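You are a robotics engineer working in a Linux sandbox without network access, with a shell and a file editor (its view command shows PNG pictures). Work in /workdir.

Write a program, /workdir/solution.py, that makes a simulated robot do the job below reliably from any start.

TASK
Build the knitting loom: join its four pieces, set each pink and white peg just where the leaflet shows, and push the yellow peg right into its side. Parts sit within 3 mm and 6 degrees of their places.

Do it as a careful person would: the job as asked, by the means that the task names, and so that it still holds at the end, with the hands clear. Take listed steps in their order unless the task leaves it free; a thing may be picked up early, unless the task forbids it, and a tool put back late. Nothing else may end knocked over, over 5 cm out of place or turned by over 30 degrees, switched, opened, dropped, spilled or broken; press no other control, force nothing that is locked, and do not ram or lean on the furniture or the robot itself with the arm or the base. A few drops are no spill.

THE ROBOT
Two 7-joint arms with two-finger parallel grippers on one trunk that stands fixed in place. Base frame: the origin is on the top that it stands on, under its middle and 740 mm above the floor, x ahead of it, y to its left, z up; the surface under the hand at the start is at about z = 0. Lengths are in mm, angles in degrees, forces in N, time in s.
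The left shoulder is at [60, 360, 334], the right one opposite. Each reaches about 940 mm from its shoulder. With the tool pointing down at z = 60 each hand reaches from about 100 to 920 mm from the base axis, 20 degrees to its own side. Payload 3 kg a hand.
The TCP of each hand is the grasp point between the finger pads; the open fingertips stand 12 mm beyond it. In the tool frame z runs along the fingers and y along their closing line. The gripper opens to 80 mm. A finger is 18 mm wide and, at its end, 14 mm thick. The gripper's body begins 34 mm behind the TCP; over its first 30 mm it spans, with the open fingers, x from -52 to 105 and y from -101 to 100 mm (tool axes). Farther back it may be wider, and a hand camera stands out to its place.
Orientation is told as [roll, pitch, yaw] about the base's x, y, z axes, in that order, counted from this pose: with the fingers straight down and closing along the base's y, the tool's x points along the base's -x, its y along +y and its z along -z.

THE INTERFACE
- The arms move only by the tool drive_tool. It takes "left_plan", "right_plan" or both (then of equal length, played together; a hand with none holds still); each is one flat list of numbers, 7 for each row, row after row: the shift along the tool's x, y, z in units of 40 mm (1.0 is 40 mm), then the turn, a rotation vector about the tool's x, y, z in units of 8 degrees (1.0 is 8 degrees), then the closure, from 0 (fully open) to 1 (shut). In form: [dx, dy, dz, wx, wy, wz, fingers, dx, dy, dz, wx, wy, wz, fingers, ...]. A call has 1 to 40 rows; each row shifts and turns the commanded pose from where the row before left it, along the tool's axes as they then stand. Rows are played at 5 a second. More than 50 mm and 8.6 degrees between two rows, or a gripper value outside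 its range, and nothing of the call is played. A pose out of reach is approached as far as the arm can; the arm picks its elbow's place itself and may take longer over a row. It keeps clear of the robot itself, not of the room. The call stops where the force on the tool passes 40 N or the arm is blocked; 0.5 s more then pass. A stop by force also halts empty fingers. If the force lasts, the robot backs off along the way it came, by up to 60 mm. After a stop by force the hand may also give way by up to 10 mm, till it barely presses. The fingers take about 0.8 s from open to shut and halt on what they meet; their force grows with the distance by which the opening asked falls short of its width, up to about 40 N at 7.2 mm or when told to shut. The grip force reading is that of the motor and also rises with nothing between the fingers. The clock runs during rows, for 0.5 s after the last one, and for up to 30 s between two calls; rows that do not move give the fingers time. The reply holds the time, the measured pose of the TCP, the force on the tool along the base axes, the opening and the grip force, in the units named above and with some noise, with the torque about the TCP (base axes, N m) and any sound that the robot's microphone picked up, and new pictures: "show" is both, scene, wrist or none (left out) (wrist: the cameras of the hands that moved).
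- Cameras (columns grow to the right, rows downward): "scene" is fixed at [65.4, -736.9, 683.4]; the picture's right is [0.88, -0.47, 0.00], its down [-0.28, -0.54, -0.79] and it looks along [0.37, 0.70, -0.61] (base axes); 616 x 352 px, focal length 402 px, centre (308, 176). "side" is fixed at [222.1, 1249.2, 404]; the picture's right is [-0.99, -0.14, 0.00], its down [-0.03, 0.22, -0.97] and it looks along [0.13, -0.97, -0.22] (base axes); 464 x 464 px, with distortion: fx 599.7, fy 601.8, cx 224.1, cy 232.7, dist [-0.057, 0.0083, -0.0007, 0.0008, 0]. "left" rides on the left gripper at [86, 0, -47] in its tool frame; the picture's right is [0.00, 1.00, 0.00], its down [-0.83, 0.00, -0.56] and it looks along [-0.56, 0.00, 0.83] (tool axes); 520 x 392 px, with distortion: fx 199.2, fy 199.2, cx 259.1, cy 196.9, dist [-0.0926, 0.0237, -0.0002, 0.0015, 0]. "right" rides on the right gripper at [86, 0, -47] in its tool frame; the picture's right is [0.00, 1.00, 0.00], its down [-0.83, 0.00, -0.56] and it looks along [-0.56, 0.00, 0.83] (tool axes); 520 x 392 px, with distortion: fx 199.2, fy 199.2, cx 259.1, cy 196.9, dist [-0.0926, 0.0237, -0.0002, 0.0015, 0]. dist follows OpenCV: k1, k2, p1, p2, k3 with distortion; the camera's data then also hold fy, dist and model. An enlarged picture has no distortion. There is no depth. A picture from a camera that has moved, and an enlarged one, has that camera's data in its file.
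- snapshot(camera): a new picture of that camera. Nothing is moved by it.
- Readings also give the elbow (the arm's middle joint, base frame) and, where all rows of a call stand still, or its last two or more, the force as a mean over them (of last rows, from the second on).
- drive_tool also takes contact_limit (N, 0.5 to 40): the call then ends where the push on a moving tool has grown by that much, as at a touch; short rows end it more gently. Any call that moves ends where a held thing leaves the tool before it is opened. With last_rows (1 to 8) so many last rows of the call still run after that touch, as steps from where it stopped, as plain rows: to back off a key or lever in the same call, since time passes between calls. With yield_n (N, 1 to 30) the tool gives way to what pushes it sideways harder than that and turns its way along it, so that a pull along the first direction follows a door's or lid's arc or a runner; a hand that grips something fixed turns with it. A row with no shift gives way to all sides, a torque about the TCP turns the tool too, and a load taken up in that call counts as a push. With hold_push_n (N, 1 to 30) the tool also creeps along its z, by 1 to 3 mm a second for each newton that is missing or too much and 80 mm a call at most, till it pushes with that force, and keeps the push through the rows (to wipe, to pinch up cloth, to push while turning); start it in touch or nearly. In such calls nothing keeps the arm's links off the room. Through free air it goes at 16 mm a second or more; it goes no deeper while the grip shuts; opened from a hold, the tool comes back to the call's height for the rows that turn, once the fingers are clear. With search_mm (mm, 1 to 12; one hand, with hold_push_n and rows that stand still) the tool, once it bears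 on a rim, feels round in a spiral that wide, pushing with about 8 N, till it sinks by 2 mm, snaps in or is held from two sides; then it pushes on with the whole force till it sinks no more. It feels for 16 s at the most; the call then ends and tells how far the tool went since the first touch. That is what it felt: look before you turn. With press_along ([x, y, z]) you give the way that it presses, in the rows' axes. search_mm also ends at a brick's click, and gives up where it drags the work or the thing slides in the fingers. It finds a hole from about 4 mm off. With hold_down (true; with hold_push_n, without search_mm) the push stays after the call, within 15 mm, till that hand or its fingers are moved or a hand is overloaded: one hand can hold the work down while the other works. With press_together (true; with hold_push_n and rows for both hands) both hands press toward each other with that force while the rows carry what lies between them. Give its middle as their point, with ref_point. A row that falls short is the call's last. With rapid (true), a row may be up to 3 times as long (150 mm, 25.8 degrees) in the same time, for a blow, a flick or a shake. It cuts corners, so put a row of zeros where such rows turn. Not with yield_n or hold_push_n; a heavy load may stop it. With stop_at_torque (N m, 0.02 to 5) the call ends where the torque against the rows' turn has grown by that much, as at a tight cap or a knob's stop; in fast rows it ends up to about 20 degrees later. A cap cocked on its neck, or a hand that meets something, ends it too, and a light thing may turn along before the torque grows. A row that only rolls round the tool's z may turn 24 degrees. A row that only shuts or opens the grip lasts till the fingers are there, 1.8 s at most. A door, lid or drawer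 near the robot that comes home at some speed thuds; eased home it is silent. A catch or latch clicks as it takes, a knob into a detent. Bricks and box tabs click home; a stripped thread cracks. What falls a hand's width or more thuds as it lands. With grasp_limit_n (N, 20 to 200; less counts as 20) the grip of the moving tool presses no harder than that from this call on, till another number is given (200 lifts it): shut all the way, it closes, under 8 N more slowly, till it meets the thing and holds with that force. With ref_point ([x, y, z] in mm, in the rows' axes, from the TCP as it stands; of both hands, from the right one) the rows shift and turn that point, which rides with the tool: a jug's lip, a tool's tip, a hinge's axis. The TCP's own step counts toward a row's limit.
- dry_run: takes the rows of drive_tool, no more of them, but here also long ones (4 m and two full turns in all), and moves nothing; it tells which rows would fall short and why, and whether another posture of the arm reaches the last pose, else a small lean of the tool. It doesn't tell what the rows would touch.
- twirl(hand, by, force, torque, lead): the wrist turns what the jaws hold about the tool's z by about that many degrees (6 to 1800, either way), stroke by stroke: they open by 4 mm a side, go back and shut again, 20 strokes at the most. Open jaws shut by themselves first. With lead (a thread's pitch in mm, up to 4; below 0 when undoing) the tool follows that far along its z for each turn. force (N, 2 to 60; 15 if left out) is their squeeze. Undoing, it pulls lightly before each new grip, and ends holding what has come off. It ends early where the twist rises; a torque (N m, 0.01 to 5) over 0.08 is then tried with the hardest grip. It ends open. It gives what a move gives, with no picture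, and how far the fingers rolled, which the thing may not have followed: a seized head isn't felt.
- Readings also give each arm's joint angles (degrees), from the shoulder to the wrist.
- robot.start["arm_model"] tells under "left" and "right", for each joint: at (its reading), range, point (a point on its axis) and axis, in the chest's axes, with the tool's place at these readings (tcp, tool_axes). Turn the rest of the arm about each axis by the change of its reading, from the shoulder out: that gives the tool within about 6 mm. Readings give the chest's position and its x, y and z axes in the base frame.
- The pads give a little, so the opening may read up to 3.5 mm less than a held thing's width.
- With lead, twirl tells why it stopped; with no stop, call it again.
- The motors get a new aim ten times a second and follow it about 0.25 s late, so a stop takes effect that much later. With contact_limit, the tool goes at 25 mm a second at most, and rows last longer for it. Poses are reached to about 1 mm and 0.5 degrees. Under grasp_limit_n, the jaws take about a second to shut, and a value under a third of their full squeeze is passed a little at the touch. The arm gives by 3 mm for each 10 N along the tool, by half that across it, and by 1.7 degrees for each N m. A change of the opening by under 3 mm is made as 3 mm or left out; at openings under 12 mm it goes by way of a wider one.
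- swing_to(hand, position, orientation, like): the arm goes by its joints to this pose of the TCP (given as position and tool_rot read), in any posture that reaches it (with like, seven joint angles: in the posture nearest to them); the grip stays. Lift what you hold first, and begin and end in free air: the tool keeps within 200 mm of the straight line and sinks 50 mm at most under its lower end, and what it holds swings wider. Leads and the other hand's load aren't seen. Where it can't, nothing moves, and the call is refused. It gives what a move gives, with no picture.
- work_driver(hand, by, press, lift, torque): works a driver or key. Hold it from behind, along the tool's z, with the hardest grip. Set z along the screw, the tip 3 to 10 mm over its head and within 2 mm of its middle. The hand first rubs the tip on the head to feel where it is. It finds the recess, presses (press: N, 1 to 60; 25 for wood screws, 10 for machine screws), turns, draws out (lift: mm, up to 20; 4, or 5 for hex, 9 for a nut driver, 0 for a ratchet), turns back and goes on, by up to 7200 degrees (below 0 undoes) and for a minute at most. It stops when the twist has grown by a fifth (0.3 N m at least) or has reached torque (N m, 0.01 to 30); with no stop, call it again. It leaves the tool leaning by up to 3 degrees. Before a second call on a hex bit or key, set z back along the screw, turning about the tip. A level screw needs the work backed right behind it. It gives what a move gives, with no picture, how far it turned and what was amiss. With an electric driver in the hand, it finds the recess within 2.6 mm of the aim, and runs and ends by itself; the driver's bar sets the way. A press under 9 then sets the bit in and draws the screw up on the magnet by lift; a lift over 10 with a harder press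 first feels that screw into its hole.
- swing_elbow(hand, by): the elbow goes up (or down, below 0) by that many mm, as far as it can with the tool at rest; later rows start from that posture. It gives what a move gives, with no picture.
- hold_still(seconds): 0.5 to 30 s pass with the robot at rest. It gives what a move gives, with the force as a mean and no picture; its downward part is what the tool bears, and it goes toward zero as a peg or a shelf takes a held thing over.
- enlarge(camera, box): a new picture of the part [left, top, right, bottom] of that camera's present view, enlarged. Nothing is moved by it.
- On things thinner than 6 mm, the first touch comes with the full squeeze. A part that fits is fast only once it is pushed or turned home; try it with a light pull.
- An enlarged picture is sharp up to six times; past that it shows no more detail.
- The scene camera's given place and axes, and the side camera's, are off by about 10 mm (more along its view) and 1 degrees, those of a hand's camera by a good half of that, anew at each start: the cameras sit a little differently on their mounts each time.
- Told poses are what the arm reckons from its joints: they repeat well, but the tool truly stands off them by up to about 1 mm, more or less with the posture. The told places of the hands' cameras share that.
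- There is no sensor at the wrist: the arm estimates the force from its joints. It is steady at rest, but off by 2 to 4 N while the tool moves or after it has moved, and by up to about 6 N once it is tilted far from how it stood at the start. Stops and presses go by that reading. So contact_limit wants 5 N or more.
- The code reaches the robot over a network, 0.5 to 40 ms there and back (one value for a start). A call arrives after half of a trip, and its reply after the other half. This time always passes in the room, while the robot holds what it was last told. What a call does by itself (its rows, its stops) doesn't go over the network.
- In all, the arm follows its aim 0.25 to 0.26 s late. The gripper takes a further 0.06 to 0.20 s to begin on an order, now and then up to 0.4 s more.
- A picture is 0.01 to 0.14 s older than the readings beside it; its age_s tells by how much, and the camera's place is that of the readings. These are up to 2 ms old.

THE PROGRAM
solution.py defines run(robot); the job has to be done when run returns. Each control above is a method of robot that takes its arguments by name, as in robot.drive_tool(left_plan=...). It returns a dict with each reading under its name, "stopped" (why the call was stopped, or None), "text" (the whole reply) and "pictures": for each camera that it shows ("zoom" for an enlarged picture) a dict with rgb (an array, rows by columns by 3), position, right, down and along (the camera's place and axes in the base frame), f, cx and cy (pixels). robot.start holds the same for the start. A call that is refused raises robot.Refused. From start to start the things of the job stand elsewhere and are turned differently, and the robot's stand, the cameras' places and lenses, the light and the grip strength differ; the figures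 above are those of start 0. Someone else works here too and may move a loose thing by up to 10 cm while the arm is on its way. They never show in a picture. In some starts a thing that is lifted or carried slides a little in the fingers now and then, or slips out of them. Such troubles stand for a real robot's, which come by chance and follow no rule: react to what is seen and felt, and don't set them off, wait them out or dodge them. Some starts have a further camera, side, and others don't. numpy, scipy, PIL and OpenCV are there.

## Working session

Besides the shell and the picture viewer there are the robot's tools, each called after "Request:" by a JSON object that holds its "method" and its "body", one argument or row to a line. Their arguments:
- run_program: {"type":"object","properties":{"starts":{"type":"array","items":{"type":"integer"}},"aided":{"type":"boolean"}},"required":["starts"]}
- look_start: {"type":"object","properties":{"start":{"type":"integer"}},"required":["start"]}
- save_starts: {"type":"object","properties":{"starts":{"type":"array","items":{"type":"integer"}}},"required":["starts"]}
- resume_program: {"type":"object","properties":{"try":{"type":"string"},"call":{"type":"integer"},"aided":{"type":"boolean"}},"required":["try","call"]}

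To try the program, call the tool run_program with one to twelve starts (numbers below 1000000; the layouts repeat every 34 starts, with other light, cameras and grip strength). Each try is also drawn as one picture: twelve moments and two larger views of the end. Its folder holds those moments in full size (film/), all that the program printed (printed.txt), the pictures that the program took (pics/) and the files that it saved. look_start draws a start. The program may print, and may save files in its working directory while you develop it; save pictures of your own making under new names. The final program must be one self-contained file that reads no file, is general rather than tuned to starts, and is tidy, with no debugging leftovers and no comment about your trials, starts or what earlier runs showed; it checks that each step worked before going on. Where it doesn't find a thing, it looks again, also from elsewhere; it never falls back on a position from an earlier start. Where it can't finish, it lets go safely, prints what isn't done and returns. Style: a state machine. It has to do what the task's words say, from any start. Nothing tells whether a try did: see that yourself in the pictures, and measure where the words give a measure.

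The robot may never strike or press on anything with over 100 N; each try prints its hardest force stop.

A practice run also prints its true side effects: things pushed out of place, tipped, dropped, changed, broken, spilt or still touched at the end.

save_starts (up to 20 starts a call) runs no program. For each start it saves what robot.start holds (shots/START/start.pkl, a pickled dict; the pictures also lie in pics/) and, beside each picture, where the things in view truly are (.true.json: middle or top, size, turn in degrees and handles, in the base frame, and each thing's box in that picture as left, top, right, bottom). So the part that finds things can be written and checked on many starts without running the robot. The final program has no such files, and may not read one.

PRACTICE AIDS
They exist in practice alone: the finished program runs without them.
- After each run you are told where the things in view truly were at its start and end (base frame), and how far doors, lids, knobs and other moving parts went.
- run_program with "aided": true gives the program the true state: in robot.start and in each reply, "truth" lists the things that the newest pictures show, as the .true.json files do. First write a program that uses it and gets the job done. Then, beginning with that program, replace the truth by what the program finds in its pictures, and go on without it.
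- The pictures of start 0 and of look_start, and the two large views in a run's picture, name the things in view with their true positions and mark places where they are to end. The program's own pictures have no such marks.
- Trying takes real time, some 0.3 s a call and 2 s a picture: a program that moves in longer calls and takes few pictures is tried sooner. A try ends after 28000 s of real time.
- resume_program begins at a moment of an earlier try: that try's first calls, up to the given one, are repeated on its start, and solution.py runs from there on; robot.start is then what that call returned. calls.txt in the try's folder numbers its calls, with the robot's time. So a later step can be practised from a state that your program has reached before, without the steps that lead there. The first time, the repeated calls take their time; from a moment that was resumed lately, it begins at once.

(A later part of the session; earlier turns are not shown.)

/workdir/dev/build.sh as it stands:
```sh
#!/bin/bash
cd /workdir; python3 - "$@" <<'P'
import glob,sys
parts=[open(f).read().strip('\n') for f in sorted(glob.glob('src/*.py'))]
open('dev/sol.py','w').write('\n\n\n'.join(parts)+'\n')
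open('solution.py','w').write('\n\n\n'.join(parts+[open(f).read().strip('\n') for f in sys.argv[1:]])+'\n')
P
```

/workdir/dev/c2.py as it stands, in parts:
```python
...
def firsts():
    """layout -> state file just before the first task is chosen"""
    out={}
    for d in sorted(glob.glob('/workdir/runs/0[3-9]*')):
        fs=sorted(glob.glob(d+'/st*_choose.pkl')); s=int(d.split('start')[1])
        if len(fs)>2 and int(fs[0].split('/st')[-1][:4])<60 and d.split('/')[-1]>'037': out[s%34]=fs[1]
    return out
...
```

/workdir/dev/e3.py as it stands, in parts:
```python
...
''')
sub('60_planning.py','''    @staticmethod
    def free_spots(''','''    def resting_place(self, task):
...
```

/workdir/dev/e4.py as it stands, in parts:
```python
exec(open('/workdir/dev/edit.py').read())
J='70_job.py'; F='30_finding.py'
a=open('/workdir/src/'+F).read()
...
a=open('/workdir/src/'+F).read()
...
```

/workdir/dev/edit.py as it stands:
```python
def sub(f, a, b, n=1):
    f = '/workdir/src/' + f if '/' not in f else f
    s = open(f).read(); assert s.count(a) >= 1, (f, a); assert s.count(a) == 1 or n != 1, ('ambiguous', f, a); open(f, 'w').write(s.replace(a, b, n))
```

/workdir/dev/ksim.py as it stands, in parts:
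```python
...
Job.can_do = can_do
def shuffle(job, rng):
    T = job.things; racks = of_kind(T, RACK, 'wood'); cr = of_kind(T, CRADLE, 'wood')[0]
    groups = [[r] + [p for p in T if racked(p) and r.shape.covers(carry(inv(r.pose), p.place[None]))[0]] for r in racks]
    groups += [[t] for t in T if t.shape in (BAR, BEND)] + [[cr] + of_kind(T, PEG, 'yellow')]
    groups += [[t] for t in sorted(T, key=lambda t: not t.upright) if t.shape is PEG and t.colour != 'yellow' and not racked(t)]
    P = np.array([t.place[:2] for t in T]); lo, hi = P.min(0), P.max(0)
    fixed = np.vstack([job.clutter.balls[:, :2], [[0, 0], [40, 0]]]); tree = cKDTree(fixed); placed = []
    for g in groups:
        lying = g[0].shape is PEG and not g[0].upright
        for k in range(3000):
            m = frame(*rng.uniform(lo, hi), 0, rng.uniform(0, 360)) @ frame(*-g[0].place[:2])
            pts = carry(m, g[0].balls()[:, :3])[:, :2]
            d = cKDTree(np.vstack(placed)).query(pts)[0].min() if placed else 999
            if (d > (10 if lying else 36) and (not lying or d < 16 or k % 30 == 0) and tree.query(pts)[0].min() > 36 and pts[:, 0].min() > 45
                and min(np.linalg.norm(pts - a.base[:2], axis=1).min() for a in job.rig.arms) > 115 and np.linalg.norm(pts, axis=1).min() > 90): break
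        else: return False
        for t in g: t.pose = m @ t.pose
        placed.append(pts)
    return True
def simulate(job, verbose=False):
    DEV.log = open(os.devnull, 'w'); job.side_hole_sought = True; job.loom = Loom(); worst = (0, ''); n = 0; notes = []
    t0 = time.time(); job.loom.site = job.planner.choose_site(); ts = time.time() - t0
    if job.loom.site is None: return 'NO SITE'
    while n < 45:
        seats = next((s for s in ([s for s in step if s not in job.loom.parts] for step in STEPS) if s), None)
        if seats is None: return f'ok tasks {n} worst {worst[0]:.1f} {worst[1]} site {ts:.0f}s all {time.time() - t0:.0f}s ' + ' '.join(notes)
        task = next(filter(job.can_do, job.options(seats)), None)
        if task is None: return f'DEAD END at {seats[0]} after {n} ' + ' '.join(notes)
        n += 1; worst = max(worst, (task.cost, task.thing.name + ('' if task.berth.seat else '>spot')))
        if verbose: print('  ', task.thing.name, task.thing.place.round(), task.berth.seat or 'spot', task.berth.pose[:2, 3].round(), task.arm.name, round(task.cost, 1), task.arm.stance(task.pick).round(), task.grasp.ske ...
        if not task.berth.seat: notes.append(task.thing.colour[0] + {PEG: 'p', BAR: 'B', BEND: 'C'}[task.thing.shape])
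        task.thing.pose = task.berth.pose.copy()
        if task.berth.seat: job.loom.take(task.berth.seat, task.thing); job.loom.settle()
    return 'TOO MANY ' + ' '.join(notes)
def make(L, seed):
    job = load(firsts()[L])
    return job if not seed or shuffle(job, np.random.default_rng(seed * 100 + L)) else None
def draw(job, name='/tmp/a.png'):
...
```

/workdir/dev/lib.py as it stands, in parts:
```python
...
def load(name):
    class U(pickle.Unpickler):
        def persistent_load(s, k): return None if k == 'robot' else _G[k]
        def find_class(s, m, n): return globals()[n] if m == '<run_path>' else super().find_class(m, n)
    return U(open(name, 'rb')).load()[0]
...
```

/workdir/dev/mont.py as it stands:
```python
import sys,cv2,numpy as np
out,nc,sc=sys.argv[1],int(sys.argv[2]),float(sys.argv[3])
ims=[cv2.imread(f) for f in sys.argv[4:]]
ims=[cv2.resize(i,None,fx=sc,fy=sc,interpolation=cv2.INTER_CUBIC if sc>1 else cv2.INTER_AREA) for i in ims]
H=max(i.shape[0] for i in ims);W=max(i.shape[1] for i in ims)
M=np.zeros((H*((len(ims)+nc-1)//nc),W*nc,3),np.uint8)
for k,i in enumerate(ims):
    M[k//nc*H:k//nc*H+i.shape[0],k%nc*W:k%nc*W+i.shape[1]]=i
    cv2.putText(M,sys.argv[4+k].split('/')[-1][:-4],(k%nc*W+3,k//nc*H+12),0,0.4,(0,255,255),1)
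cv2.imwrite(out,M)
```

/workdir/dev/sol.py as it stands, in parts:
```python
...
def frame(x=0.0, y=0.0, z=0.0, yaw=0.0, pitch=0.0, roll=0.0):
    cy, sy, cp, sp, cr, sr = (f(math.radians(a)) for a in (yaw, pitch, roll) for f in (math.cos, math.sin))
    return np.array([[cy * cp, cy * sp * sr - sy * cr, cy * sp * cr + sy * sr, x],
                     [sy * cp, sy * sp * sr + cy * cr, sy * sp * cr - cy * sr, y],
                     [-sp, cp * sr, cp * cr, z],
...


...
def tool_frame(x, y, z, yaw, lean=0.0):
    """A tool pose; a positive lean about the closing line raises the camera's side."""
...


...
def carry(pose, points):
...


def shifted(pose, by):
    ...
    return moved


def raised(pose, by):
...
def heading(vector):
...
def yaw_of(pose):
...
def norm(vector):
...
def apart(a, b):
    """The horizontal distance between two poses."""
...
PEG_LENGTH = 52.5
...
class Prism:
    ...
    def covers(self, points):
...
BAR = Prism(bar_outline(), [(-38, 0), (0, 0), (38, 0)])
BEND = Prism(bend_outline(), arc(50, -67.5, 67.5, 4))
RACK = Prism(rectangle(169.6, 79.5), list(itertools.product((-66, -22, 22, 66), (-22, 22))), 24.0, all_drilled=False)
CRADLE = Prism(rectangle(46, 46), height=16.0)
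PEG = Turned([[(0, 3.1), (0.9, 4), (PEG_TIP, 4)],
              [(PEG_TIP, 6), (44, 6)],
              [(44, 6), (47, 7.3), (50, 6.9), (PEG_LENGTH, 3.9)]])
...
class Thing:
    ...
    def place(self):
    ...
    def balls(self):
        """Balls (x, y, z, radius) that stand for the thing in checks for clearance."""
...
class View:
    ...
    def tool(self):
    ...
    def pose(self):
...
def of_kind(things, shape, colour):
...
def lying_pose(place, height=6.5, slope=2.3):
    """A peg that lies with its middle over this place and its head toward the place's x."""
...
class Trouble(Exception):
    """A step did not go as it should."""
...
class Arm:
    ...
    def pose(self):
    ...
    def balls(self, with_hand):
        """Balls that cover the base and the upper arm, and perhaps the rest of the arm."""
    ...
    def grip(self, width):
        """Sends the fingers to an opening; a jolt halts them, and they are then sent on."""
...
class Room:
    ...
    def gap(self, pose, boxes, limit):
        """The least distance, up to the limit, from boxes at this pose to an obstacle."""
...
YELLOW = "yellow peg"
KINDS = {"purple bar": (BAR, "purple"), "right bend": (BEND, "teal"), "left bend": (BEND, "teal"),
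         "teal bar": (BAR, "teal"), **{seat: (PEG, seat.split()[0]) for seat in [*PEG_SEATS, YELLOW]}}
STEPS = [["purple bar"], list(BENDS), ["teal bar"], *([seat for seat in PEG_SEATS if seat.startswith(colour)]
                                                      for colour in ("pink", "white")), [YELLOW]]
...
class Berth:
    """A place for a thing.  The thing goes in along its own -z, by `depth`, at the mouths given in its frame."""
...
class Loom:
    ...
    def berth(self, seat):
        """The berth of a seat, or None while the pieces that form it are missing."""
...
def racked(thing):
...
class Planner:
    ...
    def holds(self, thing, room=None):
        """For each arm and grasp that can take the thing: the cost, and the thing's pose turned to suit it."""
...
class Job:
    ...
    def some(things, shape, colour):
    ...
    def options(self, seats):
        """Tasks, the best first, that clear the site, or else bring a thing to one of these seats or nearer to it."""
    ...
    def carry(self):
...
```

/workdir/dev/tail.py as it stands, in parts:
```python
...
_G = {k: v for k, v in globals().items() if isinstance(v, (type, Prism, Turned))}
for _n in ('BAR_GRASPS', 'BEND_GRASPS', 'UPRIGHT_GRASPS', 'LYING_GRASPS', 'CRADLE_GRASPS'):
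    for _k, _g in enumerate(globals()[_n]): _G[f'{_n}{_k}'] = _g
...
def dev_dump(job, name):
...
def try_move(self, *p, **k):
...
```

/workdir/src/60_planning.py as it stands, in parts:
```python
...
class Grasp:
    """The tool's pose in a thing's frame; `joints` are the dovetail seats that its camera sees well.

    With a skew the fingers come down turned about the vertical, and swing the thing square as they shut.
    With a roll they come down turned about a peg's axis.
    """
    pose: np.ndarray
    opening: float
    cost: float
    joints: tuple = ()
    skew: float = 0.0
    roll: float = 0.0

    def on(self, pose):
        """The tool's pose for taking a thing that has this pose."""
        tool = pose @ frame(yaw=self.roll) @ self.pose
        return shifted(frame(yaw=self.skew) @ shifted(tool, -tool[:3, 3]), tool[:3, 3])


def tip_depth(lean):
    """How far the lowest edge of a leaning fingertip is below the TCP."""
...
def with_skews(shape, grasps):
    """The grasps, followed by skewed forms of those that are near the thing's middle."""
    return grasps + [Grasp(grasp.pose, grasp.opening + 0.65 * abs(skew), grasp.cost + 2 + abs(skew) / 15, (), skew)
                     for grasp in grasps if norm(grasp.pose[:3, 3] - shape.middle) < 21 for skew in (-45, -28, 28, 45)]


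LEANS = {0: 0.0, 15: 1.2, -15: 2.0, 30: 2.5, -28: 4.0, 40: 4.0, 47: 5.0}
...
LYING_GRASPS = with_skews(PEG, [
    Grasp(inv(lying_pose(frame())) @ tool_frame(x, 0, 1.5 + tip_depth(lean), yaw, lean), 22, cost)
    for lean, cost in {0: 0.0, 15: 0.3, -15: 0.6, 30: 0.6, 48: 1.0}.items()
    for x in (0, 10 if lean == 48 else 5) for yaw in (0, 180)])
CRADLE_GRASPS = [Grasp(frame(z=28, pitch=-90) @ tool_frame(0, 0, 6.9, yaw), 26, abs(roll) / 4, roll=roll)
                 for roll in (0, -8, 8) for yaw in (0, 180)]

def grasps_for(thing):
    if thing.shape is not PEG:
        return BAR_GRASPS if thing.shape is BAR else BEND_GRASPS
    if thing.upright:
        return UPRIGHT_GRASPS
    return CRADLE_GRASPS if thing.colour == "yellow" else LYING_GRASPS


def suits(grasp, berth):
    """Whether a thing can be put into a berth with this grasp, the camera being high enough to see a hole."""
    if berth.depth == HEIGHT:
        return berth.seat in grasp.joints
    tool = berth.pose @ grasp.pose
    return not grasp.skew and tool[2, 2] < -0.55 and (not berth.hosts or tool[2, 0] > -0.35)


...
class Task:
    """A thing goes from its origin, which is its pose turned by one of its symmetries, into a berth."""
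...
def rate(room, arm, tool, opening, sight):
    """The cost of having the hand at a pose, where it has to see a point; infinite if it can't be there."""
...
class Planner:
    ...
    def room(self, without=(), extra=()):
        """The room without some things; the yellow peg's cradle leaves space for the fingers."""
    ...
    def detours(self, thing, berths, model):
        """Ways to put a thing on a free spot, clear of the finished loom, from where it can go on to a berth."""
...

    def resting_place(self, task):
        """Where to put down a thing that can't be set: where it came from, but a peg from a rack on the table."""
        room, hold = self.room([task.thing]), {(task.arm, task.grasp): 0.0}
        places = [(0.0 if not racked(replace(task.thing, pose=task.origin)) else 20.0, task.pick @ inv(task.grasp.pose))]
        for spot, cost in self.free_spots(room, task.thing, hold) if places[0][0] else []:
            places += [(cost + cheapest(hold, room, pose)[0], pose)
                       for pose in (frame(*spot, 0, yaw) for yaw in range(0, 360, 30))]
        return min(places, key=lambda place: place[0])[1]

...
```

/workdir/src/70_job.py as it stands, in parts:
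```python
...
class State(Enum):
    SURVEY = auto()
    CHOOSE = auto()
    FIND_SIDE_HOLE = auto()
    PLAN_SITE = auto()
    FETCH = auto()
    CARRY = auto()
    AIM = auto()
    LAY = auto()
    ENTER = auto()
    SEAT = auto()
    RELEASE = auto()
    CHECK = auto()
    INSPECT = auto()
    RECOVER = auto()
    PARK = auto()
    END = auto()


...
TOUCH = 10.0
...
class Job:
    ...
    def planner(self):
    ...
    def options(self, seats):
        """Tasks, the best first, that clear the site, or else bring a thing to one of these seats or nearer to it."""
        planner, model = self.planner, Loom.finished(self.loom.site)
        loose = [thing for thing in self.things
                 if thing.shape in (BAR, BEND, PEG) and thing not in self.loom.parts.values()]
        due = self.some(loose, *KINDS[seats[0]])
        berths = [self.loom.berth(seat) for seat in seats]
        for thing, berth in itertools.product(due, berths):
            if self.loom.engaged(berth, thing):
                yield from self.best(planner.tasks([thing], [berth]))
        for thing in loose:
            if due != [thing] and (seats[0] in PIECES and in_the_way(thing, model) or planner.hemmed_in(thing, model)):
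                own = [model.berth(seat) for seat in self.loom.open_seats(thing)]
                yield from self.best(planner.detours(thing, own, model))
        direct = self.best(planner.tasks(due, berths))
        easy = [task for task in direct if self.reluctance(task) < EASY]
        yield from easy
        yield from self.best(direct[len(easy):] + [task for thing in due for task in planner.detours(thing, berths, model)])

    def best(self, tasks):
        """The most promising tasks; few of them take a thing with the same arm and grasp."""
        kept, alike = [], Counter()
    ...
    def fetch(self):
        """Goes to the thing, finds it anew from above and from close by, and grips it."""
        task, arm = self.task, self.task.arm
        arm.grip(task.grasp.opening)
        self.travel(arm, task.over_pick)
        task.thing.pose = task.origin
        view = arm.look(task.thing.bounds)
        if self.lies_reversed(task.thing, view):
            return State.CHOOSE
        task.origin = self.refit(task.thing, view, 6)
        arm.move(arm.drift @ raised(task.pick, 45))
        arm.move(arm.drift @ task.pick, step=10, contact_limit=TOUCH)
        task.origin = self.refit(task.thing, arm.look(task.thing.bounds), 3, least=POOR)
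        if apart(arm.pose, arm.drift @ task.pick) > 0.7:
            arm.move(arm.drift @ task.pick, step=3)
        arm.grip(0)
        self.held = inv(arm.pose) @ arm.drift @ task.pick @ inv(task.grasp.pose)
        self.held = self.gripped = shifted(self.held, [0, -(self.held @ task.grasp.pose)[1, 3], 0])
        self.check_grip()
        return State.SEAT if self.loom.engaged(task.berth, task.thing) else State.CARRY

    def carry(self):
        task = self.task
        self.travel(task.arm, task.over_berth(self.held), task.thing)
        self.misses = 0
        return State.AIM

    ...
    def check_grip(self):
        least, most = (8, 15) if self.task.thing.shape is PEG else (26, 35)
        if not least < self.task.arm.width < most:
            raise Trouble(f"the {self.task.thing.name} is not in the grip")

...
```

View /tmp/a.png

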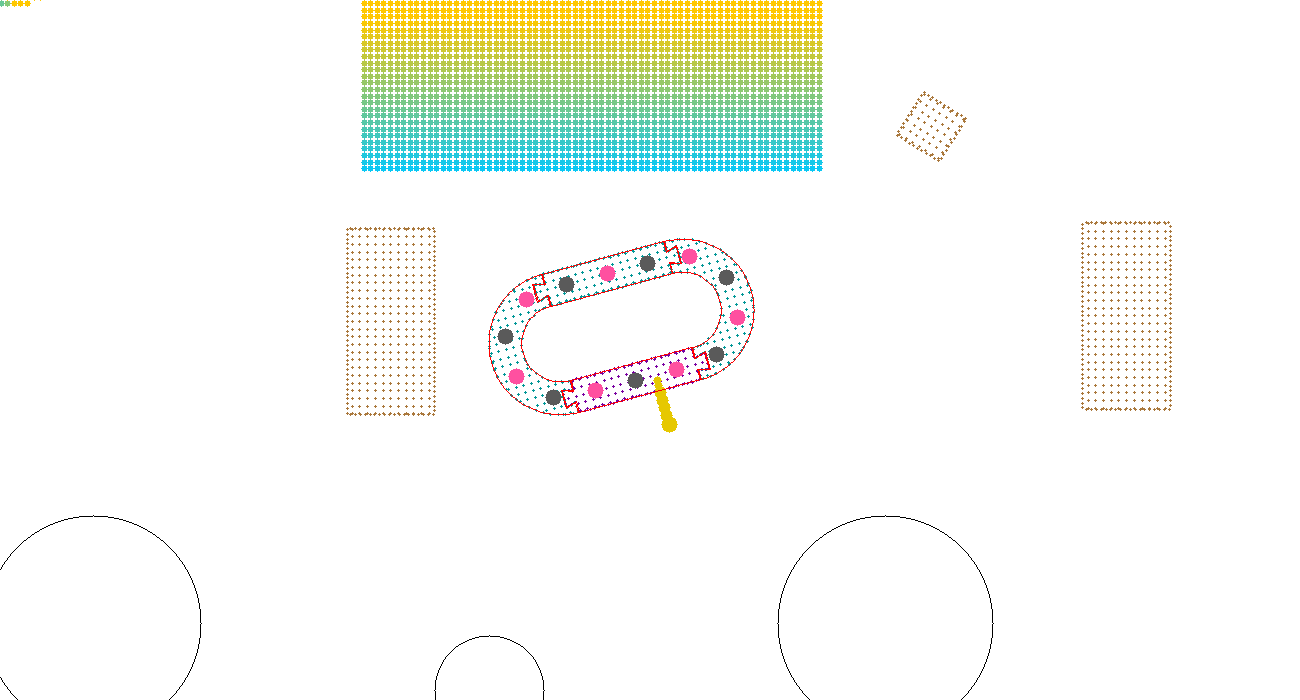

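```bash
cd /workdir && sed -i '1s|.*|import sys; sys.path.insert(0,"/workdir/dev"); __name__="lib"; exec(open("/workdir/dev/ksim.py").read()); __name__="__main__"|' dev/c4.py && sed -i '1s|.*|exec(open("/workdir/dev/ksim.py").read().rsplit("if __name__",1)[0])|' dev/c4.py && python3 dev/c4.py
```

```text
0 leaflet front 534 mid y -15 racks [array([-101.,  320.]), array([ -98., -328.])] [152, 159] cradle [-184. -221.] 175
1 leaflet front 522 mid y 84 racks [array([-198., -356.]), array([-257.,  238.])] [2, 4] cradle [ -53. -182.] -174
2 leaflet front 474 mid y -144 racks [array([-139.,  234.]), array([-134., -435.])] [0, 0] cradle [  38. -258.] 148
3 leaflet front 534 mid y -216 racks [array([-138.,  248.]), array([-200., -315.])] [157, 0] cradle [ -64. -104.] -165
6 leaflet front 456 mid y -42 racks [array([-121., -388.]), array([-157.,  268.])] [0, 1] cradle [  26. -301.] 162
7 leaflet front 528 mid y -216 racks [array([-130., -318.]), array([-307.,  255.])] [-3, 17] cradle [-111. -111.] 177
9 leaflet front 534 mid y -414 racks [array([-224., -333.]), array([-183.,  331.])] [-2, 157] cradle [-152. -209.] -170
10 leaflet front 534 mid y -540 racks [array([-226.,  345.]), array([-199., -290.])] [-1, 0] cradle [ -96. -167.] -157
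11 leaflet front 534 mid y -342 racks [array([-200., -288.]), array([-140.,  292.])] [0, 153] cradle [ -66. -121.] -163
14 leaflet front 534 mid y -330 racks [array([-234., -283.]), array([-165.,  350.])] [-1, 10] cradle [-113. -169.] 169
22 leaflet front 480 mid y 36 racks [array([-195., -316.]), array([-125.,  248.])] [0, 24] cradle [ -53. -236.] -173
23 leaflet front 480 mid y -450 racks [array([-290.,  234.]), array([-166., -362.])] [168, 166] cradle [ -85. -144.] 152
25 leaflet front 522 mid y -360 racks [array([-251., -244.]), array([-187.,  350.])] [11, 0] cradle [-130. -122.] -176
26 leaflet front 534 mid y -522 racks [array([ -92., -303.]), array([-250.,  284.])] [12, 13] cradle [-166. -146.] -159
29 leaflet front 534 mid y -342 racks [array([-243., -323.]), array([-191.,  344.])] [172, 6] cradle [ -86. -153.] -175
30 leaflet front 504 mid y -153 racks [array([-245.,  229.]), array([ -62., -364.])] [169, -4] cradle [-100. -210.] -160
33 leaflet front 492 mid y 45 racks [array([-130.,  171.]), array([-147., -347.])] [164, 1] cradle [-128. -159.] -157
```

View /tmp/a.png

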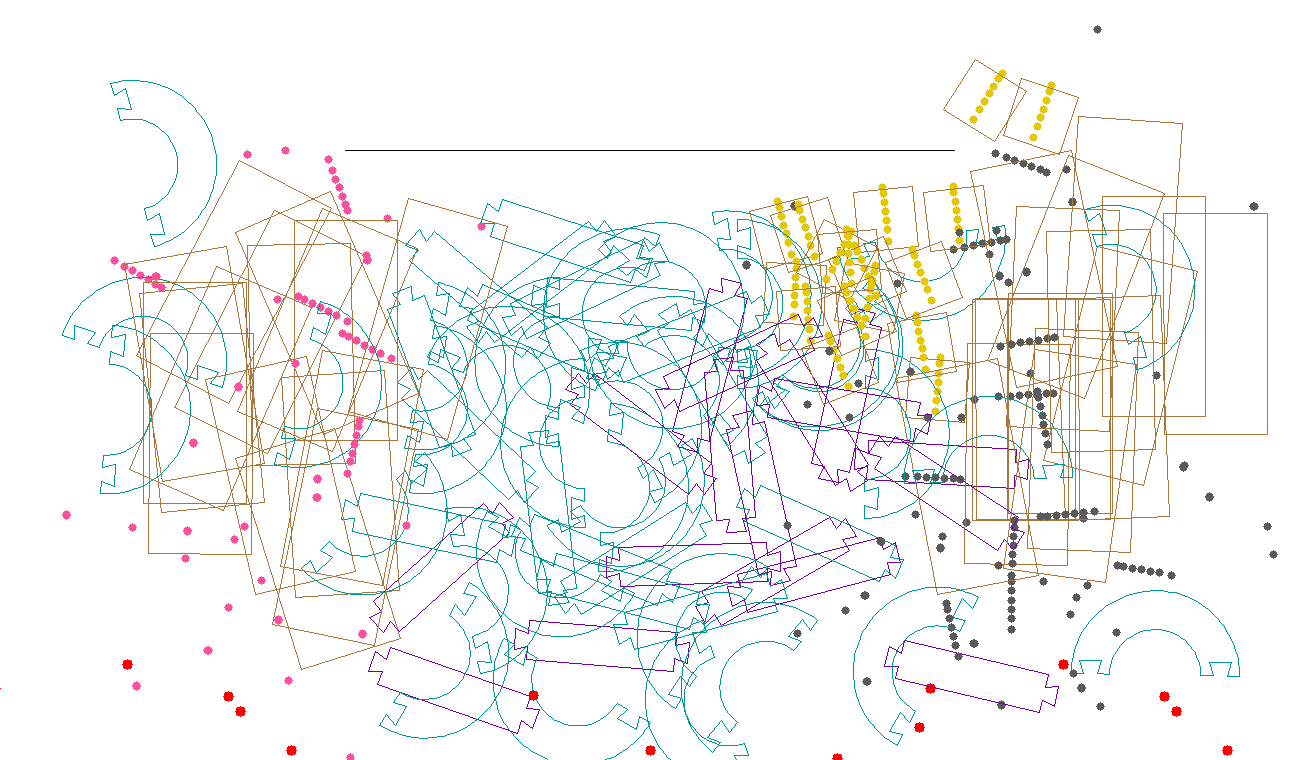

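```bash
cd /workdir && python3 - <<'E'
s=open('dev/ksim.py').read()
s=s.replace("def simulate(", '''def leaflet(job):
    b=job.clutter.balls; y0=np.mean([r.place[1] for r in of_kind(job.things,RACK,'wood')])
    lf=b[(np.abs(b[:,1]-y0)<260)&(b[:,0]>400)]; return np.array([lf[:,0].min(),(lf[:,1].min()+lf[:,1].max())/2])
_POOL = {}
def kind(t, job):
    if t.shape is RACK: return 'rack', t.place[1] > leaflet(job)[1]
    return {BAR: 'bar', BEND: 'bend', CRADLE: 'cradle', PEG: 'peg'}[t.shape], t.colour
def shuffle(job, rng):
    if not _POOL:
        for f in firsts().values():
            j = load(f); o = leaflet(j)
            for t in j.things:
                if not racked(t): _POOL.setdefault(kind(t, j), []).append((*(t.place[:2] - o), yaw_of(t.pose)))
    T = job.things; racks = of_kind(T, RACK, 'wood'); cr = of_kind(T, CRADLE, 'wood')[0]; o = leaflet(job)
    groups = [[r] + [p for p in T if racked(p) and r.shape.covers(carry(inv(r.pose), p.place[None]))[0]] for r in racks]
    groups += [[cr] + of_kind(T, PEG, 'yellow')] + [[t] for t in T if t.shape in (BAR, BEND)]
    groups += [[t] for t in sorted(T, key=lambda t: not t.upright) if t.shape is PEG and t.colour != 'yellow' and not racked(t)]
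    fixed = np.vstack([job.clutter.balls[:, :2], [[0, 0], [40, 0]]]); tree = cKDTree(fixed); placed = []
    for g in groups:
        lying = g[0].shape is PEG and not g[0].upright; pool = _POOL[kind(g[0], job)]
        for k in range(3000):
            x, y, yaw = pool[rng.integers(len(pool))] + rng.normal(0, [25, 25, 8])
            turn = yaw - yaw_of(g[0].pose) if g[0].shape in (RACK, CRADLE) else rng.uniform(0, 360)
            m = frame(x + o[0], y + o[1], 0, turn) @ frame(*-g[0].place[:2])
            pts = carry(m, g[0].balls()[:, :3])[:, :2]
            d = cKDTree(np.vstack(placed)).query(pts)[0].min() if placed else 999
            if (d > (6.5 if lying else 33) and (not lying or d < 10) and tree.query(pts)[0].min() > 33 and pts[:, 0].min() > 45
                and min(np.linalg.norm(pts - a.base[:2], axis=1).min() for a in job.rig.arms) > 115 and np.linalg.norm(pts, axis=1).min() > 90): break
        else: return False
        for t in g: t.pose = m @ t.pose
        placed.append(pts)
    return True
def simulate(''').replace("def shuffle(job, rng):\n    T = job.things; racks","def wild(job, rng):\n    T = job.things; racks",1)
open('dev/ksim.py','w').write(s)
E
cat > dev/c5.py <<'E'
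exec(open("/workdir/dev/ksim.py").read().rsplit("if __name__",1)[0])
for L,f in sorted(firsts().items()):
    job=load(f); T=job.things
    for t in T:
        if t.shape is PEG and not t.upright and t.colour!='yellow':
            d=sorted((round(cKDTree(o.balls()[:,:2]).query(t.balls()[:,:2])[0].min()), {BAR:'bar',BEND:'bend',CRADLE:'cradle',PEG:'peg',RACK:'rack'}[o.shape], int(cKDTree(o.balls()[:,:2]).query(t.balls()[:,:2])[0].argmin())) for o in T if o is not t and not racked(o))
            print(L,t.colour,d[:2], 'base', round(min(norm(t.place[:2]-a.base[:2]) for a in job.rig.arms)))
    print(L,'nearest base', sorted((round(min(np.linalg.norm(t.balls()[:,:2]-a.base[:2],axis=1).min() for a in job.rig.arms)), t.name if t.shape is not RACK else 'rack') for t in T if not racked(t))[:2], 'pole', round(min(np.linalg.norm(t.balls()[:,:2],axis=1).min() for t in T)))
E
python3 dev/c5.py
```

```text
0 pink [(9, 'rack', 0), (33, 'bar', 6)] base 373
0 pink [(8, 'rack', 0), (106, 'peg', 0)] base 380
0 white [(11, 'rack', 0), (90, 'peg', 0)] base 469
0 nearest base [(191, 'white peg'), (207, 'white peg')] pole 200
1 white [(6, 'rack', 0), (83, 'bend', 6)] base 315
1 nearest base [(118, 'rack'), (159, 'white peg')] pole 139
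2 nearest base [(109, 'teal bend'), (229, 'pink peg')] pole 73
3 pink [(6, 'rack', 0), (155, 'bar', 0)] base 560
3 nearest base [(139, 'purple bar'), (149, 'teal bend')] pole 139
6 nearest base [(142, 'purple bar'), (178, 'white peg')] pole 166
7 white [(6, 'rack', 0), (93, 'bend', 6)] base 410
7 nearest base [(127, 'white peg'), (142, 'purple bar')] pole 138
9 nearest base [(118, 'teal bar'), (170, 'purple bar')] pole 195
10 nearest base [(166, 'teal bar'), (182, 'teal bend')] pole 250
11 pink [(10, 'rack', 0), (66, 'bar', 6)] base 399
11 nearest base [(121, 'teal bend'), (163, 'white peg')] pole 280
14 white [(9, 'rack', 0), (84, 'peg', 0)] base 278
14 white [(5, 'rack', 0), (52, 'bar', 6)] base 290
14 nearest base [(123, 'purple bar'), (190, 'teal bar')] pole 174
22 white [(6, 'rack', 0), (10, 'peg', 5)] base 162
22 nearest base [(119, 'teal bend'), (146, 'rack')] pole 105
23 nearest base [(114, 'teal bend'), (128, 'rack')] pole 198
25 white [(10, 'rack', 0), (95, 'peg', 6)] base 370
25 white [(8, 'rack', 0), (99, 'peg', 0)] base 250
25 nearest base [(200, 'purple bar'), (248, 'white peg')] pole 140
26 white [(6, 'rack', 0), (59, 'bar', 6)] base 535
26 nearest base [(163, 'rack'), (174, 'teal bend')] pole 176
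29 white [(7, 'rack', 0), (252, 'peg', 0)] base 393
29 nearest base [(124, 'teal bar'), (140, 'white peg')] pole 207
30 white [(8, 'rack', 0), (39, 'bend', 6)] base 307
30 nearest base [(188, 'teal bend'), (233, 'teal bend')] pole 178
33 pink [(4, 'rack', 0), (60, 'peg', 6)] base 220
33 nearest base [(158, 'white peg'), (167, 'white peg')] pole 124
```

```bash
cd /workdir && python3 - <<'E'
s=open('dev/ksim.py').read()
a="""            m = frame(x + o[0], y + o[1], 0, turn) @ frame(*-g[0].place[:2])
"""
s=s.replace(a,a+"""            if lying:
                rack = max(racks, key=lambda r: r.place[1] * (1 if g[0].colour == 'pink' else -1)); i = rng.integers(len(RACK.rim))
                tip = rack.pose @ frame(*RACK.rim[i], 0, heading(RACK.along[i]) - 90) @ frame(rng.uniform(2, 7), 0, 0, rng.normal(0, 22))
                m = lying_pose(tip @ frame(PEG_LENGTH / 2)) @ inv(g[0].pose)
""").replace("d > (6.5 if lying else 33) and (not lying or d < 10) and tree","d > (5 if lying else 33) and tree")
open('dev/ksim.py','w').write(s)
E
export OMP_NUM_THREADS=1 OPENBLAS_NUM_THREADS=1; (python3 dev/ksim.py 1 3 0 2 > /tmp/k0.txt 2>&1 &) ; python3 dev/ksim.py 1 3 1 2 > /tmp/k1.txt 2>&1; sleep 120; cat /tmp/k0.txt /tmp/k1.txt
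```

```text
Still running in the background as job /tmp/bash_jobs.1000/a46ceb44334e (pid 7288).
```

```bash
cat /tmp/k0.txt /tmp/k1.txt | grep -c ok; cat /tmp/k0.txt /tmp/k1.txt | grep -v " ok"
```

```text
38
0 2 DEAD END at pink peg 1 after 10 tB
22 2 DEAD END at white peg 7 after 19 tC tC
3 1 DEAD END at pink peg 7 after 10 
14 1 DEAD END at purple bar after 0 
30 1 DEAD END at teal bar after 5 tC tC
1 2 DEAD END at yellow peg after 21 tC wp wp
23 2 DEAD END at yellow peg after 19 tC
1 3 DEAD END at white peg 7 after 18 tB
10 3 DEAD END at yellow peg after 19 tC
14 3 DEAD END at purple bar after 0 
```

```bash
cd /workdir && cat > dev/c6.py <<'E'
exec(open("/workdir/dev/ksim.py").read().rsplit("if __name__",1)[0])
ims=[]
for a in sys.argv[2:]:
    L,seed=map(int,a.split(',')); job=make(L,seed); r=simulate(job); 
    job.rig.robot=None; dev_dump(job,f'/tmp/dead_{L}_{seed}.pkl')
    draw(job,'/tmp/b.png'); im=cv2.imread('/tmp/b.png'); 
    seats = next((s for s in ([s for s in step if s not in job.loom.parts] for step in STEPS) if s), None)
    P=job.planner; txt=f'{a} {r[:30]}'
    if seats:
      for t in job.some([t for t in job.things if t not in job.loom.parts.values()],*KINDS[seats[0]]):
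        print(a, r, t.name, t.place.round(), 'holds', len(P.holds(t)), 'options', len(list(job.options(seats))))
    cv2.putText(im,txt,(20,40),0,1.3,(0,0,0),2); cv2.imwrite(f'/tmp/dead_{L}_{seed}.png',im)
E
export OMP_NUM_THREADS=1 OPENBLAS_NUM_THREADS=1; (python3 dev/c6.py x 0,2 22,2 3,1 14,1 30,1 > /tmp/o0.txt 2>&1 &); python3 dev/c6.py x 1,2 23,2 1,3 10,3 14,3; sleep 20; cat /tmp/o0.txt; python3 dev/mont.py /tmp/a.png 3 0.5 /tmp/dead_*.png
```

```text
1,2 DEAD END at yellow peg after 21 tC wp wp yellow peg [ 558. -192.   16.] holds 0 options 0
23,2 DEAD END at yellow peg after 19 tC yellow peg [ 485. -704.   17.] holds 0 options 0
1,3 DEAD END at white peg 7 after 18 tB white peg [ 171. -280.    7.] holds 0 options 0
10,3 DEAD END at yellow peg after 19 tC yellow peg [ 544. -826.   16.] holds 0 options 0
14,3 DEAD END at purple bar after 0  purple bar [ 202. -323.   11.] holds 0 options 0
0,2 DEAD END at pink peg 1 after 10 tB pink peg [407. 287.   7.] holds 0 options 0
0,2 DEAD END at pink peg 1 after 10 tB pink peg [397. 289.   6.] holds 0 options 0
22,2 DEAD END at white peg 7 after 19 tC tC white peg [ 154. -226.    6.] holds 0 options 0
3,1 DEAD END at pink peg 7 after 10  pink peg [165. -19.   7.] holds 0 options 0
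14,1 DEAD END at purple bar after 0  purple bar [ 185. -405.   11.] holds 0 options 0
30,1 DEAD END at teal bar after 5 tC tC teal bar [ 452. -113.   11.] holds 0 options 0
```

View /tmp/a.png

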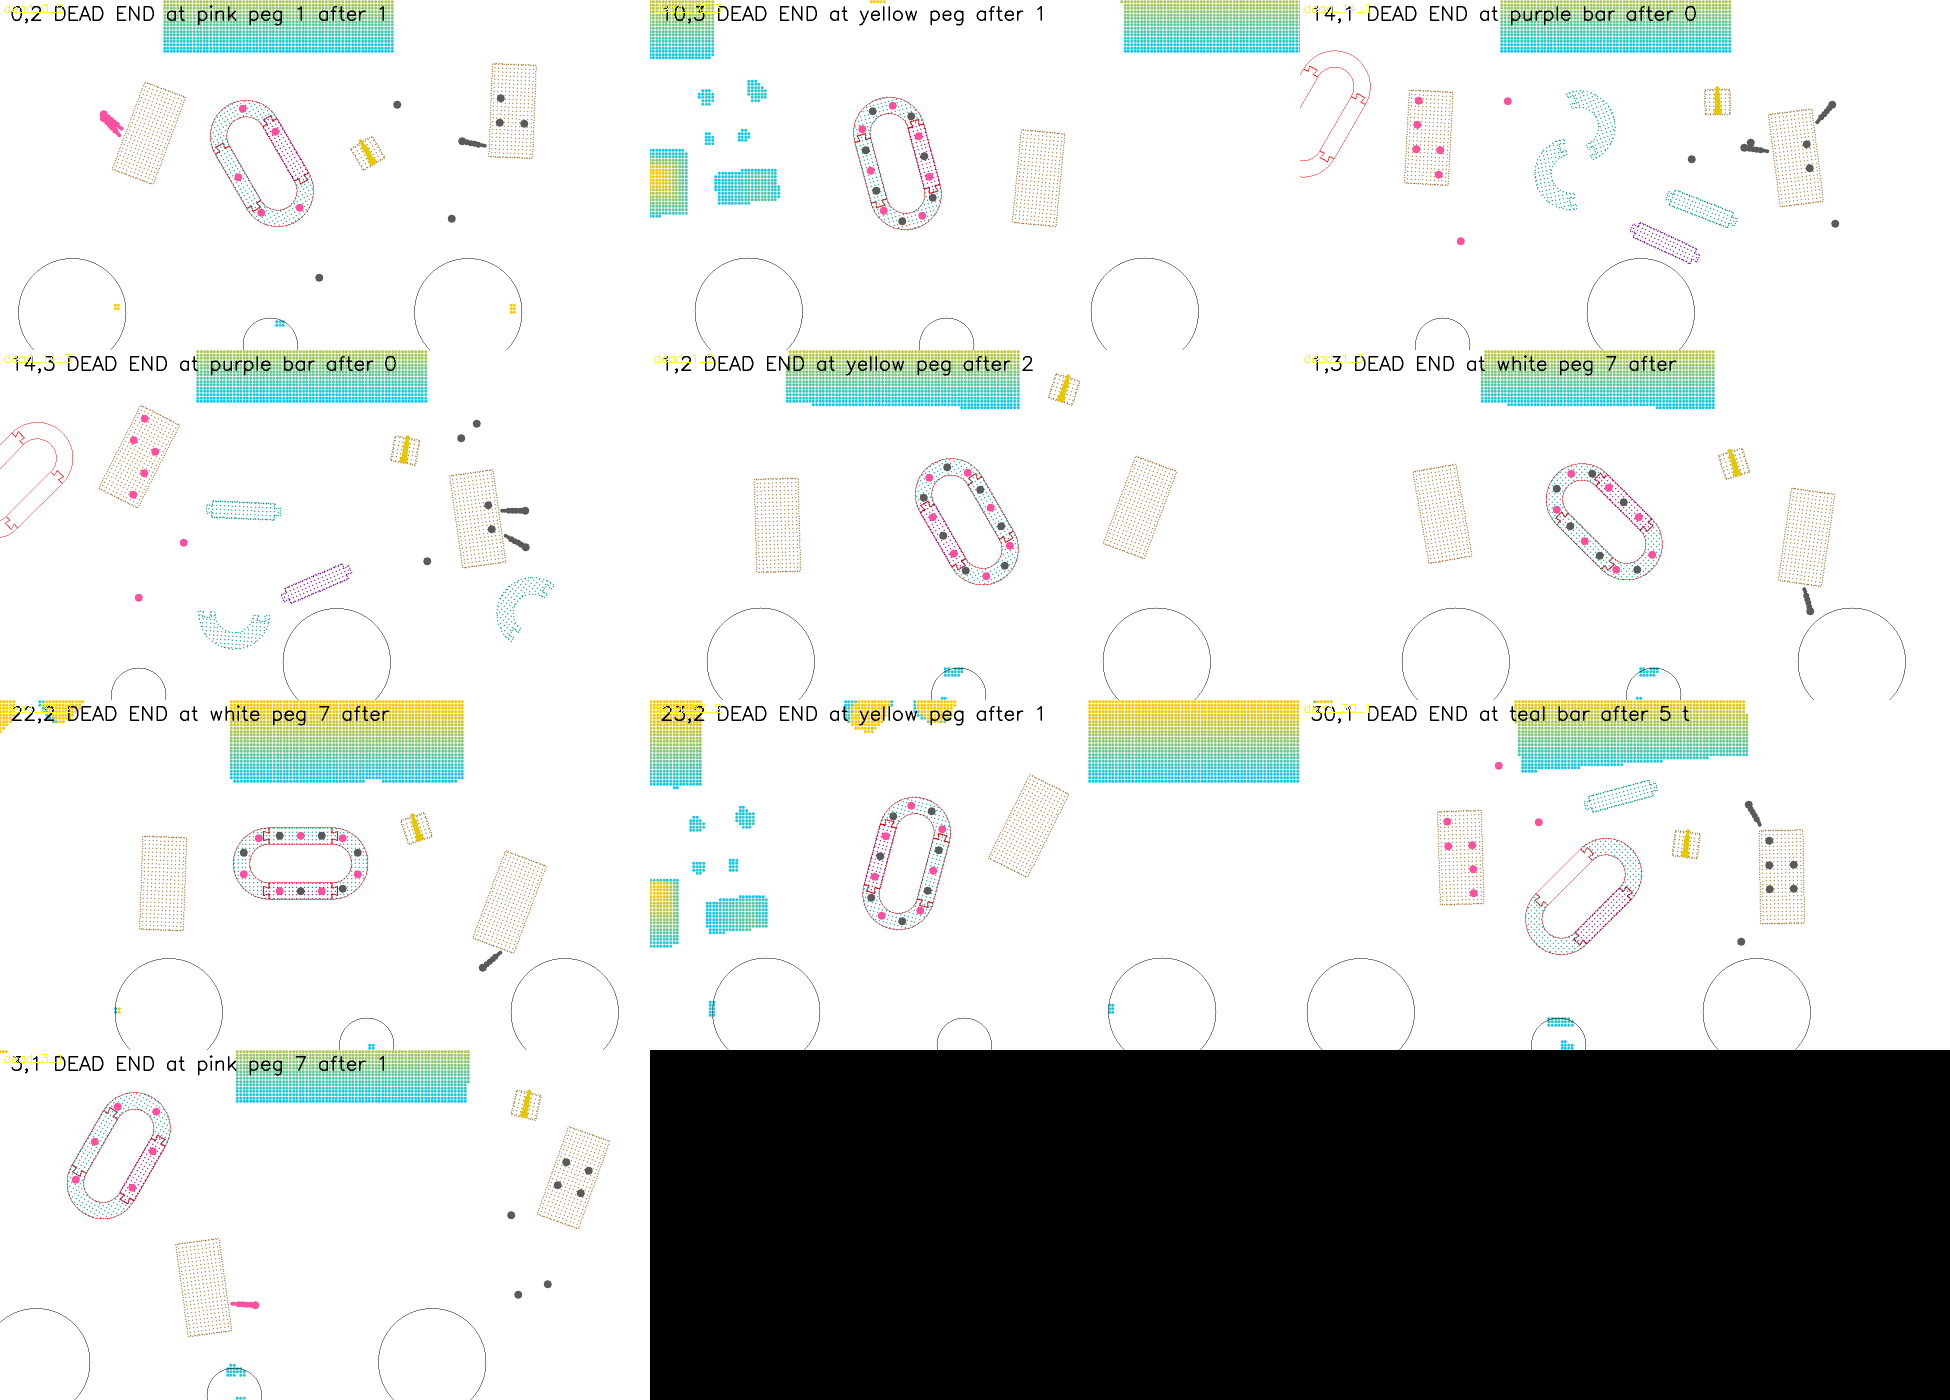

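```bash
cd /workdir && python3 - <<'E'
exec(open('dev/edit.py').read())
sub('60_planning.py','''    """The grasps, followed by skewed forms of those that are near the thing's middle."""
    return grasps + [Grasp(grasp.pose, grasp.opening + 0.65 * abs(skew), grasp.cost + 2 + abs(skew) / 15, (), skew)
                     for grasp in grasps if norm(grasp.pose[:3, 3] - shape.middle) < 21 for skew in (-45, -28, 28, 45)]
''','''    """The grasps, followed by their skewed forms, which square a thing up less well far from its middle."""
    return grasps + [Grasp(grasp.pose, grasp.opening + 0.65 * abs(skew),
                           grasp.cost + 2 + abs(skew) / 15 + 3 * (norm(grasp.pose[:3, 3] - shape.middle) > 25), (), skew)
                     for grasp in grasps for skew in (-45, -28, -14, 14, 28, 45)]
''')
sub('60_planning.py','''    Grasp(inv(lying_pose(frame())) @ tool_frame(x, 0, 1.5 + tip_depth(lean), yaw, lean), 22, cost)
    for lean, cost in {0: 0.0, 15: 0.3, -15: 0.6, 30: 0.6, 48: 1.0}.items()
    for x in (0, 10 if lean == 48 else 5) for yaw in (0, 180)])
CRADLE_GRASPS = [Grasp(frame(z=28, pitch=-90) @ tool_frame(0, 0, 6.9, yaw), 26, abs(roll) / 4, roll=roll)
                 for roll in (0, -8, 8) for yaw in (0, 180)]''','''    Grasp(inv(lying_pose(frame())) @ tool_frame(x, 0, 1.5 + tip_depth(lean), yaw, lean), 22, cost + more)
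    for lean, cost in {0: 0.0, 15: 0.3, -15: 0.6, 30: 0.6, -28: 2.0, 48: 1.0}.items()
    for x, more in ((-6, 2), (0, 0), (10 if lean == 48 else 5, 0), (13, 3)) for yaw in (0, 180)])
CRADLE_GRASPS = [Grasp(frame(z=28, pitch=-90) @ tool_frame(0, 0, tip_depth(lean) - 5.1, yaw, lean), 26,
                       abs(roll) / 4 + abs(lean) / 12, roll=roll)
                 for lean in (0, 26, -26, 42) for roll in (0, -8, 8) for yaw in (0, 180)]''')
sub('60_planning.py','''    return not grasp.skew and tool[2, 2] < -0.55 and (not berth.hosts or tool[2, 0] > -0.35)''',
'''    steep = tool[2, 2] < (-0.95 if berth.seat == YELLOW else -0.55)
    return steep and not grasp.skew and (not berth.hosts or tool[2, 0] > -0.35)''')
E
cat > dev/c7.py <<'E'
exec(open("/workdir/dev/ksim.py").read().rsplit("if __name__",1)[0])
for a in sys.argv[1:]:
    L,seed=map(int,a.split(',')); job=make(L,seed); P=job.planner; fixed=[t for t in job.things if t.shape not in (RACK,CRADLE)]
    for t in job.things:
        if t.shape not in (RACK,CRADLE):
            h=P.holds(t,P.room([x for x in fixed if x.colour!='yellow' or x is t])); now=P.holds(t)
            if not h or not now or min(c for c,_ in h.values())>7: print(a,t.name,t.place.round(),'upright',t.upright,'holds alone',len(h),'now',len(now), round(min([c for c,_ in h.values()],default=99),1))
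E
bash dev/build.sh dev/tail.py; python3 dev/c7.py 0,2 22,2 3,1 14,1 30,1 1,2 23,2 1,3 10,3 14,3
```

```text
0,2 pink peg [407. 287.   7.] upright False holds alone 58 now 0 0.1
0,2 pink peg [397. 289.   6.] upright False holds alone 47 now 0 0.4
22,2 white peg [ 154. -226.    6.] upright False holds alone 2 now 2 13.0
3,1 pink peg [165. -19.   7.] upright False holds alone 10 now 4 8.6
14,1 purple bar [ 185. -405.   11.] upright True holds alone 0 now 0 99
14,1 white peg [ 355. -569.    7.] upright False holds alone 39 now 0 0.2
30,1 teal bar [ 452. -113.   11.] upright True holds alone 6 now 6 8.5
1,2 yellow peg [ 558. -192.   16.] upright False holds alone 0 now 0 99
23,2 yellow peg [ 485. -704.   17.] upright False holds alone 1 now 1 9.3
1,3 white peg [ 171. -280.    7.] upright False holds alone 0 now 0 99
10,3 yellow peg [ 544. -826.   16.] upright False holds alone 0 now 0 99
14,3 purple bar [ 202. -323.   11.] upright True holds alone 1 now 1 14.8
```

```bash
cd /workdir && python3 - <<'E'
exec(open('dev/edit.py').read())
sub('60_planning.py','''    With a roll they come down turned about a peg's axis.
''','''    With a roll they come down turned about a peg's axis.  With no opening they come down beside the thing, to shove it.
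''')
sub('60_planning.py','''                 for lean in (0, 26, -26, 42) for roll in (0, -8, 8) for yaw in (0, 180)]''','''                 for lean in (0, 26, -26, 42) for roll in (0, -8, 8) for yaw in (0, 180)]
ENDWAYS_GRASPS = [Grasp(frame(z=PEG_LENGTH / 2, pitch=-90) @ tool_frame(0, 0, tip_depth(lean) - 5.1, yaw, lean), 66,
                        5 + abs(lean) / 12) for lean in (0, 15, -15) for yaw in (90, -90)]''')
sub('60_planning.py','''    return CRADLE_GRASPS if thing.colour == "yellow" else LYING_GRASPS''','''    return CRADLE_GRASPS + ENDWAYS_GRASPS if thing.colour == "yellow" else LYING_GRASPS''')
sub('60_planning.py','''    def resting_place(self, task):''','''    def shoves(self, bar):
        """Ways to push a bar, lengthwise or sideways, to where a hand can take it."""
        room, rest = self.room(), self.room([bar])
        for (turn, behind), length in itertools.product(((0, 92), (180, 92), (90, 40), (270, 40)), (45, 80)):
            way = bar.pose[:3, :3] @ frame(yaw=turn)[:3, 0]
            free = all(rest.gap(shifted(bar.pose, run * way), [BAR.box], 8) >= 8 for run in (length / 2, length))
            holds = self.holds(replace(bar, pose=shifted(bar.pose, (length - 10) * way)), rest) if free else {}
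            for arm, yaw, lean in itertools.product(self.arms if holds else (), range(0, 360, 30), (0, 15, -15, -28)):
                grasp = Grasp(frame(yaw=turn) @ tool_frame(-behind, 0, 2.5 + tip_depth(lean), yaw, lean), 0, LEANS[lean])
                cost = grasp.cost + bool(yaw % 90) + min(cost for cost, _ in holds.values())
                for run in (0, length / 2, length):
                    tool, sight = shifted(grasp.on(bar.pose), run * way), raised(bar.pose, 22)[:3, 3]
                    cost += rate(rest if run else room, arm, tool, 0, sight) / 3 if cost < math.inf else 0
                if cost < math.inf:
                    yield Task(bar, bar.pose, Berth("", [], shifted(bar.pose, length * way)), arm, grasp, cost)

    def resting_place(self, task):''')
sub('70_job.py','''    FETCH = auto()
''','''    FETCH = auto()
    SHOVE = auto()
''')
sub('70_job.py','''for task in planner.detours(thing, berths, model)])
''','''for task in planner.detours(thing, berths, model)])
        if due[0].shape is BAR:
            yield from self.best(planner.shoves(due[0]))
''')
sub('70_job.py','''        arm.grip(0)
        self.held = inv(arm.pose) @ arm.drift''','''        if not task.grasp.opening:
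            return State.SHOVE
        arm.grip(0)
        self.held = inv(arm.pose) @ arm.drift''')
sub('70_job.py','''    def carry(self):''','''    def shove(self):
        task, arm = self.task, self.task.arm
        arm.try_move(arm.drift @ task.berth.pose @ task.grasp.pose, step=4, contact_limit=TOUCH)
        arm.try_move(raised(arm.pose, 72), step=20)
        return State.SURVEY

    def carry(self):''')
sub('70_job.py','''        least, most = (8, 15) if self.task.thing.shape is PEG else (26, 35)
        if not least < self.task.arm.width < most:
            raise Trouble(f"the {self.task.thing.name} is not in the grip")''','''        task = self.task
        width = PEG_LENGTH if task.grasp in ENDWAYS_GRASPS else 12 if task.thing.shape is PEG else 31
        if abs(task.arm.width - width + 0.5) > 4:
            raise Trouble(f"the {task.thing.name} is not in the grip")''')
s=open('dev/tail.py').read().replace("'CRADLE_GRASPS'):","'CRADLE_GRASPS', 'ENDWAYS_GRASPS'):"); open('dev/tail.py','w').write(s)
s=open('dev/ksim.py').read().replace("        task.thing.pose = task.berth.pose.copy()\n","        task.thing.pose = task.berth.pose.copy()\n        if not task.grasp.opening: notes.append('SHOVE'); task.thing.pose[:3, 3] -= 10 * (task.berth.pose - task.origin)[:3, 3] / apart(task.berth.pose, task.origin)\n        if task.grasp in ENDWAYS_GRASPS: notes.append('END')\n"); open('dev/ksim.py','w').write(s)
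E
bash dev/build.sh dev/tail.py; export OMP_NUM_THREADS=1 OPENBLAS_NUM_THREADS=1
cat > dev/c8.py <<'E'
exec(open("/workdir/dev/ksim.py").read().rsplit("if __name__",1)[0])
for a in sys.argv[1:]:
    L,seed=map(int,a.split(',')); print(a, simulate(make(L,seed)), flush=True)
E
(python3 dev/c8.py 22,2 3,1 14,1 30,1 > /tmp/o0.txt 2>&1 &); python3 dev/c8.py 1,2 23,2 10,3 14,3; sleep 40; cat /tmp/o0.txt
```

```text
1,2 DEAD END at yellow peg after 21 tC wp wp
23,2 ok tasks 21 worst 12.5 yellow peg>spot site 19s all 45s tC yp
10,3 DEAD END at yellow peg after 19 tC
14,3 ok tasks 22 worst 16.2 purple bar>spot site 23s all 50s pB wp wp
22,2 ok tasks 24 worst 20.8 white peg>spot site 22s all 55s tC tC tB wp wp
3,1 ok tasks 21 worst 10.4 pink peg>spot site 46s all 75s pp wp
14,1 DEAD END at purple bar after 0 
30,1 ok tasks 27 worst 11.2 teal bar>spot site 19s all 62s tC tC tB SHOVE tB wp wp wp wp
```

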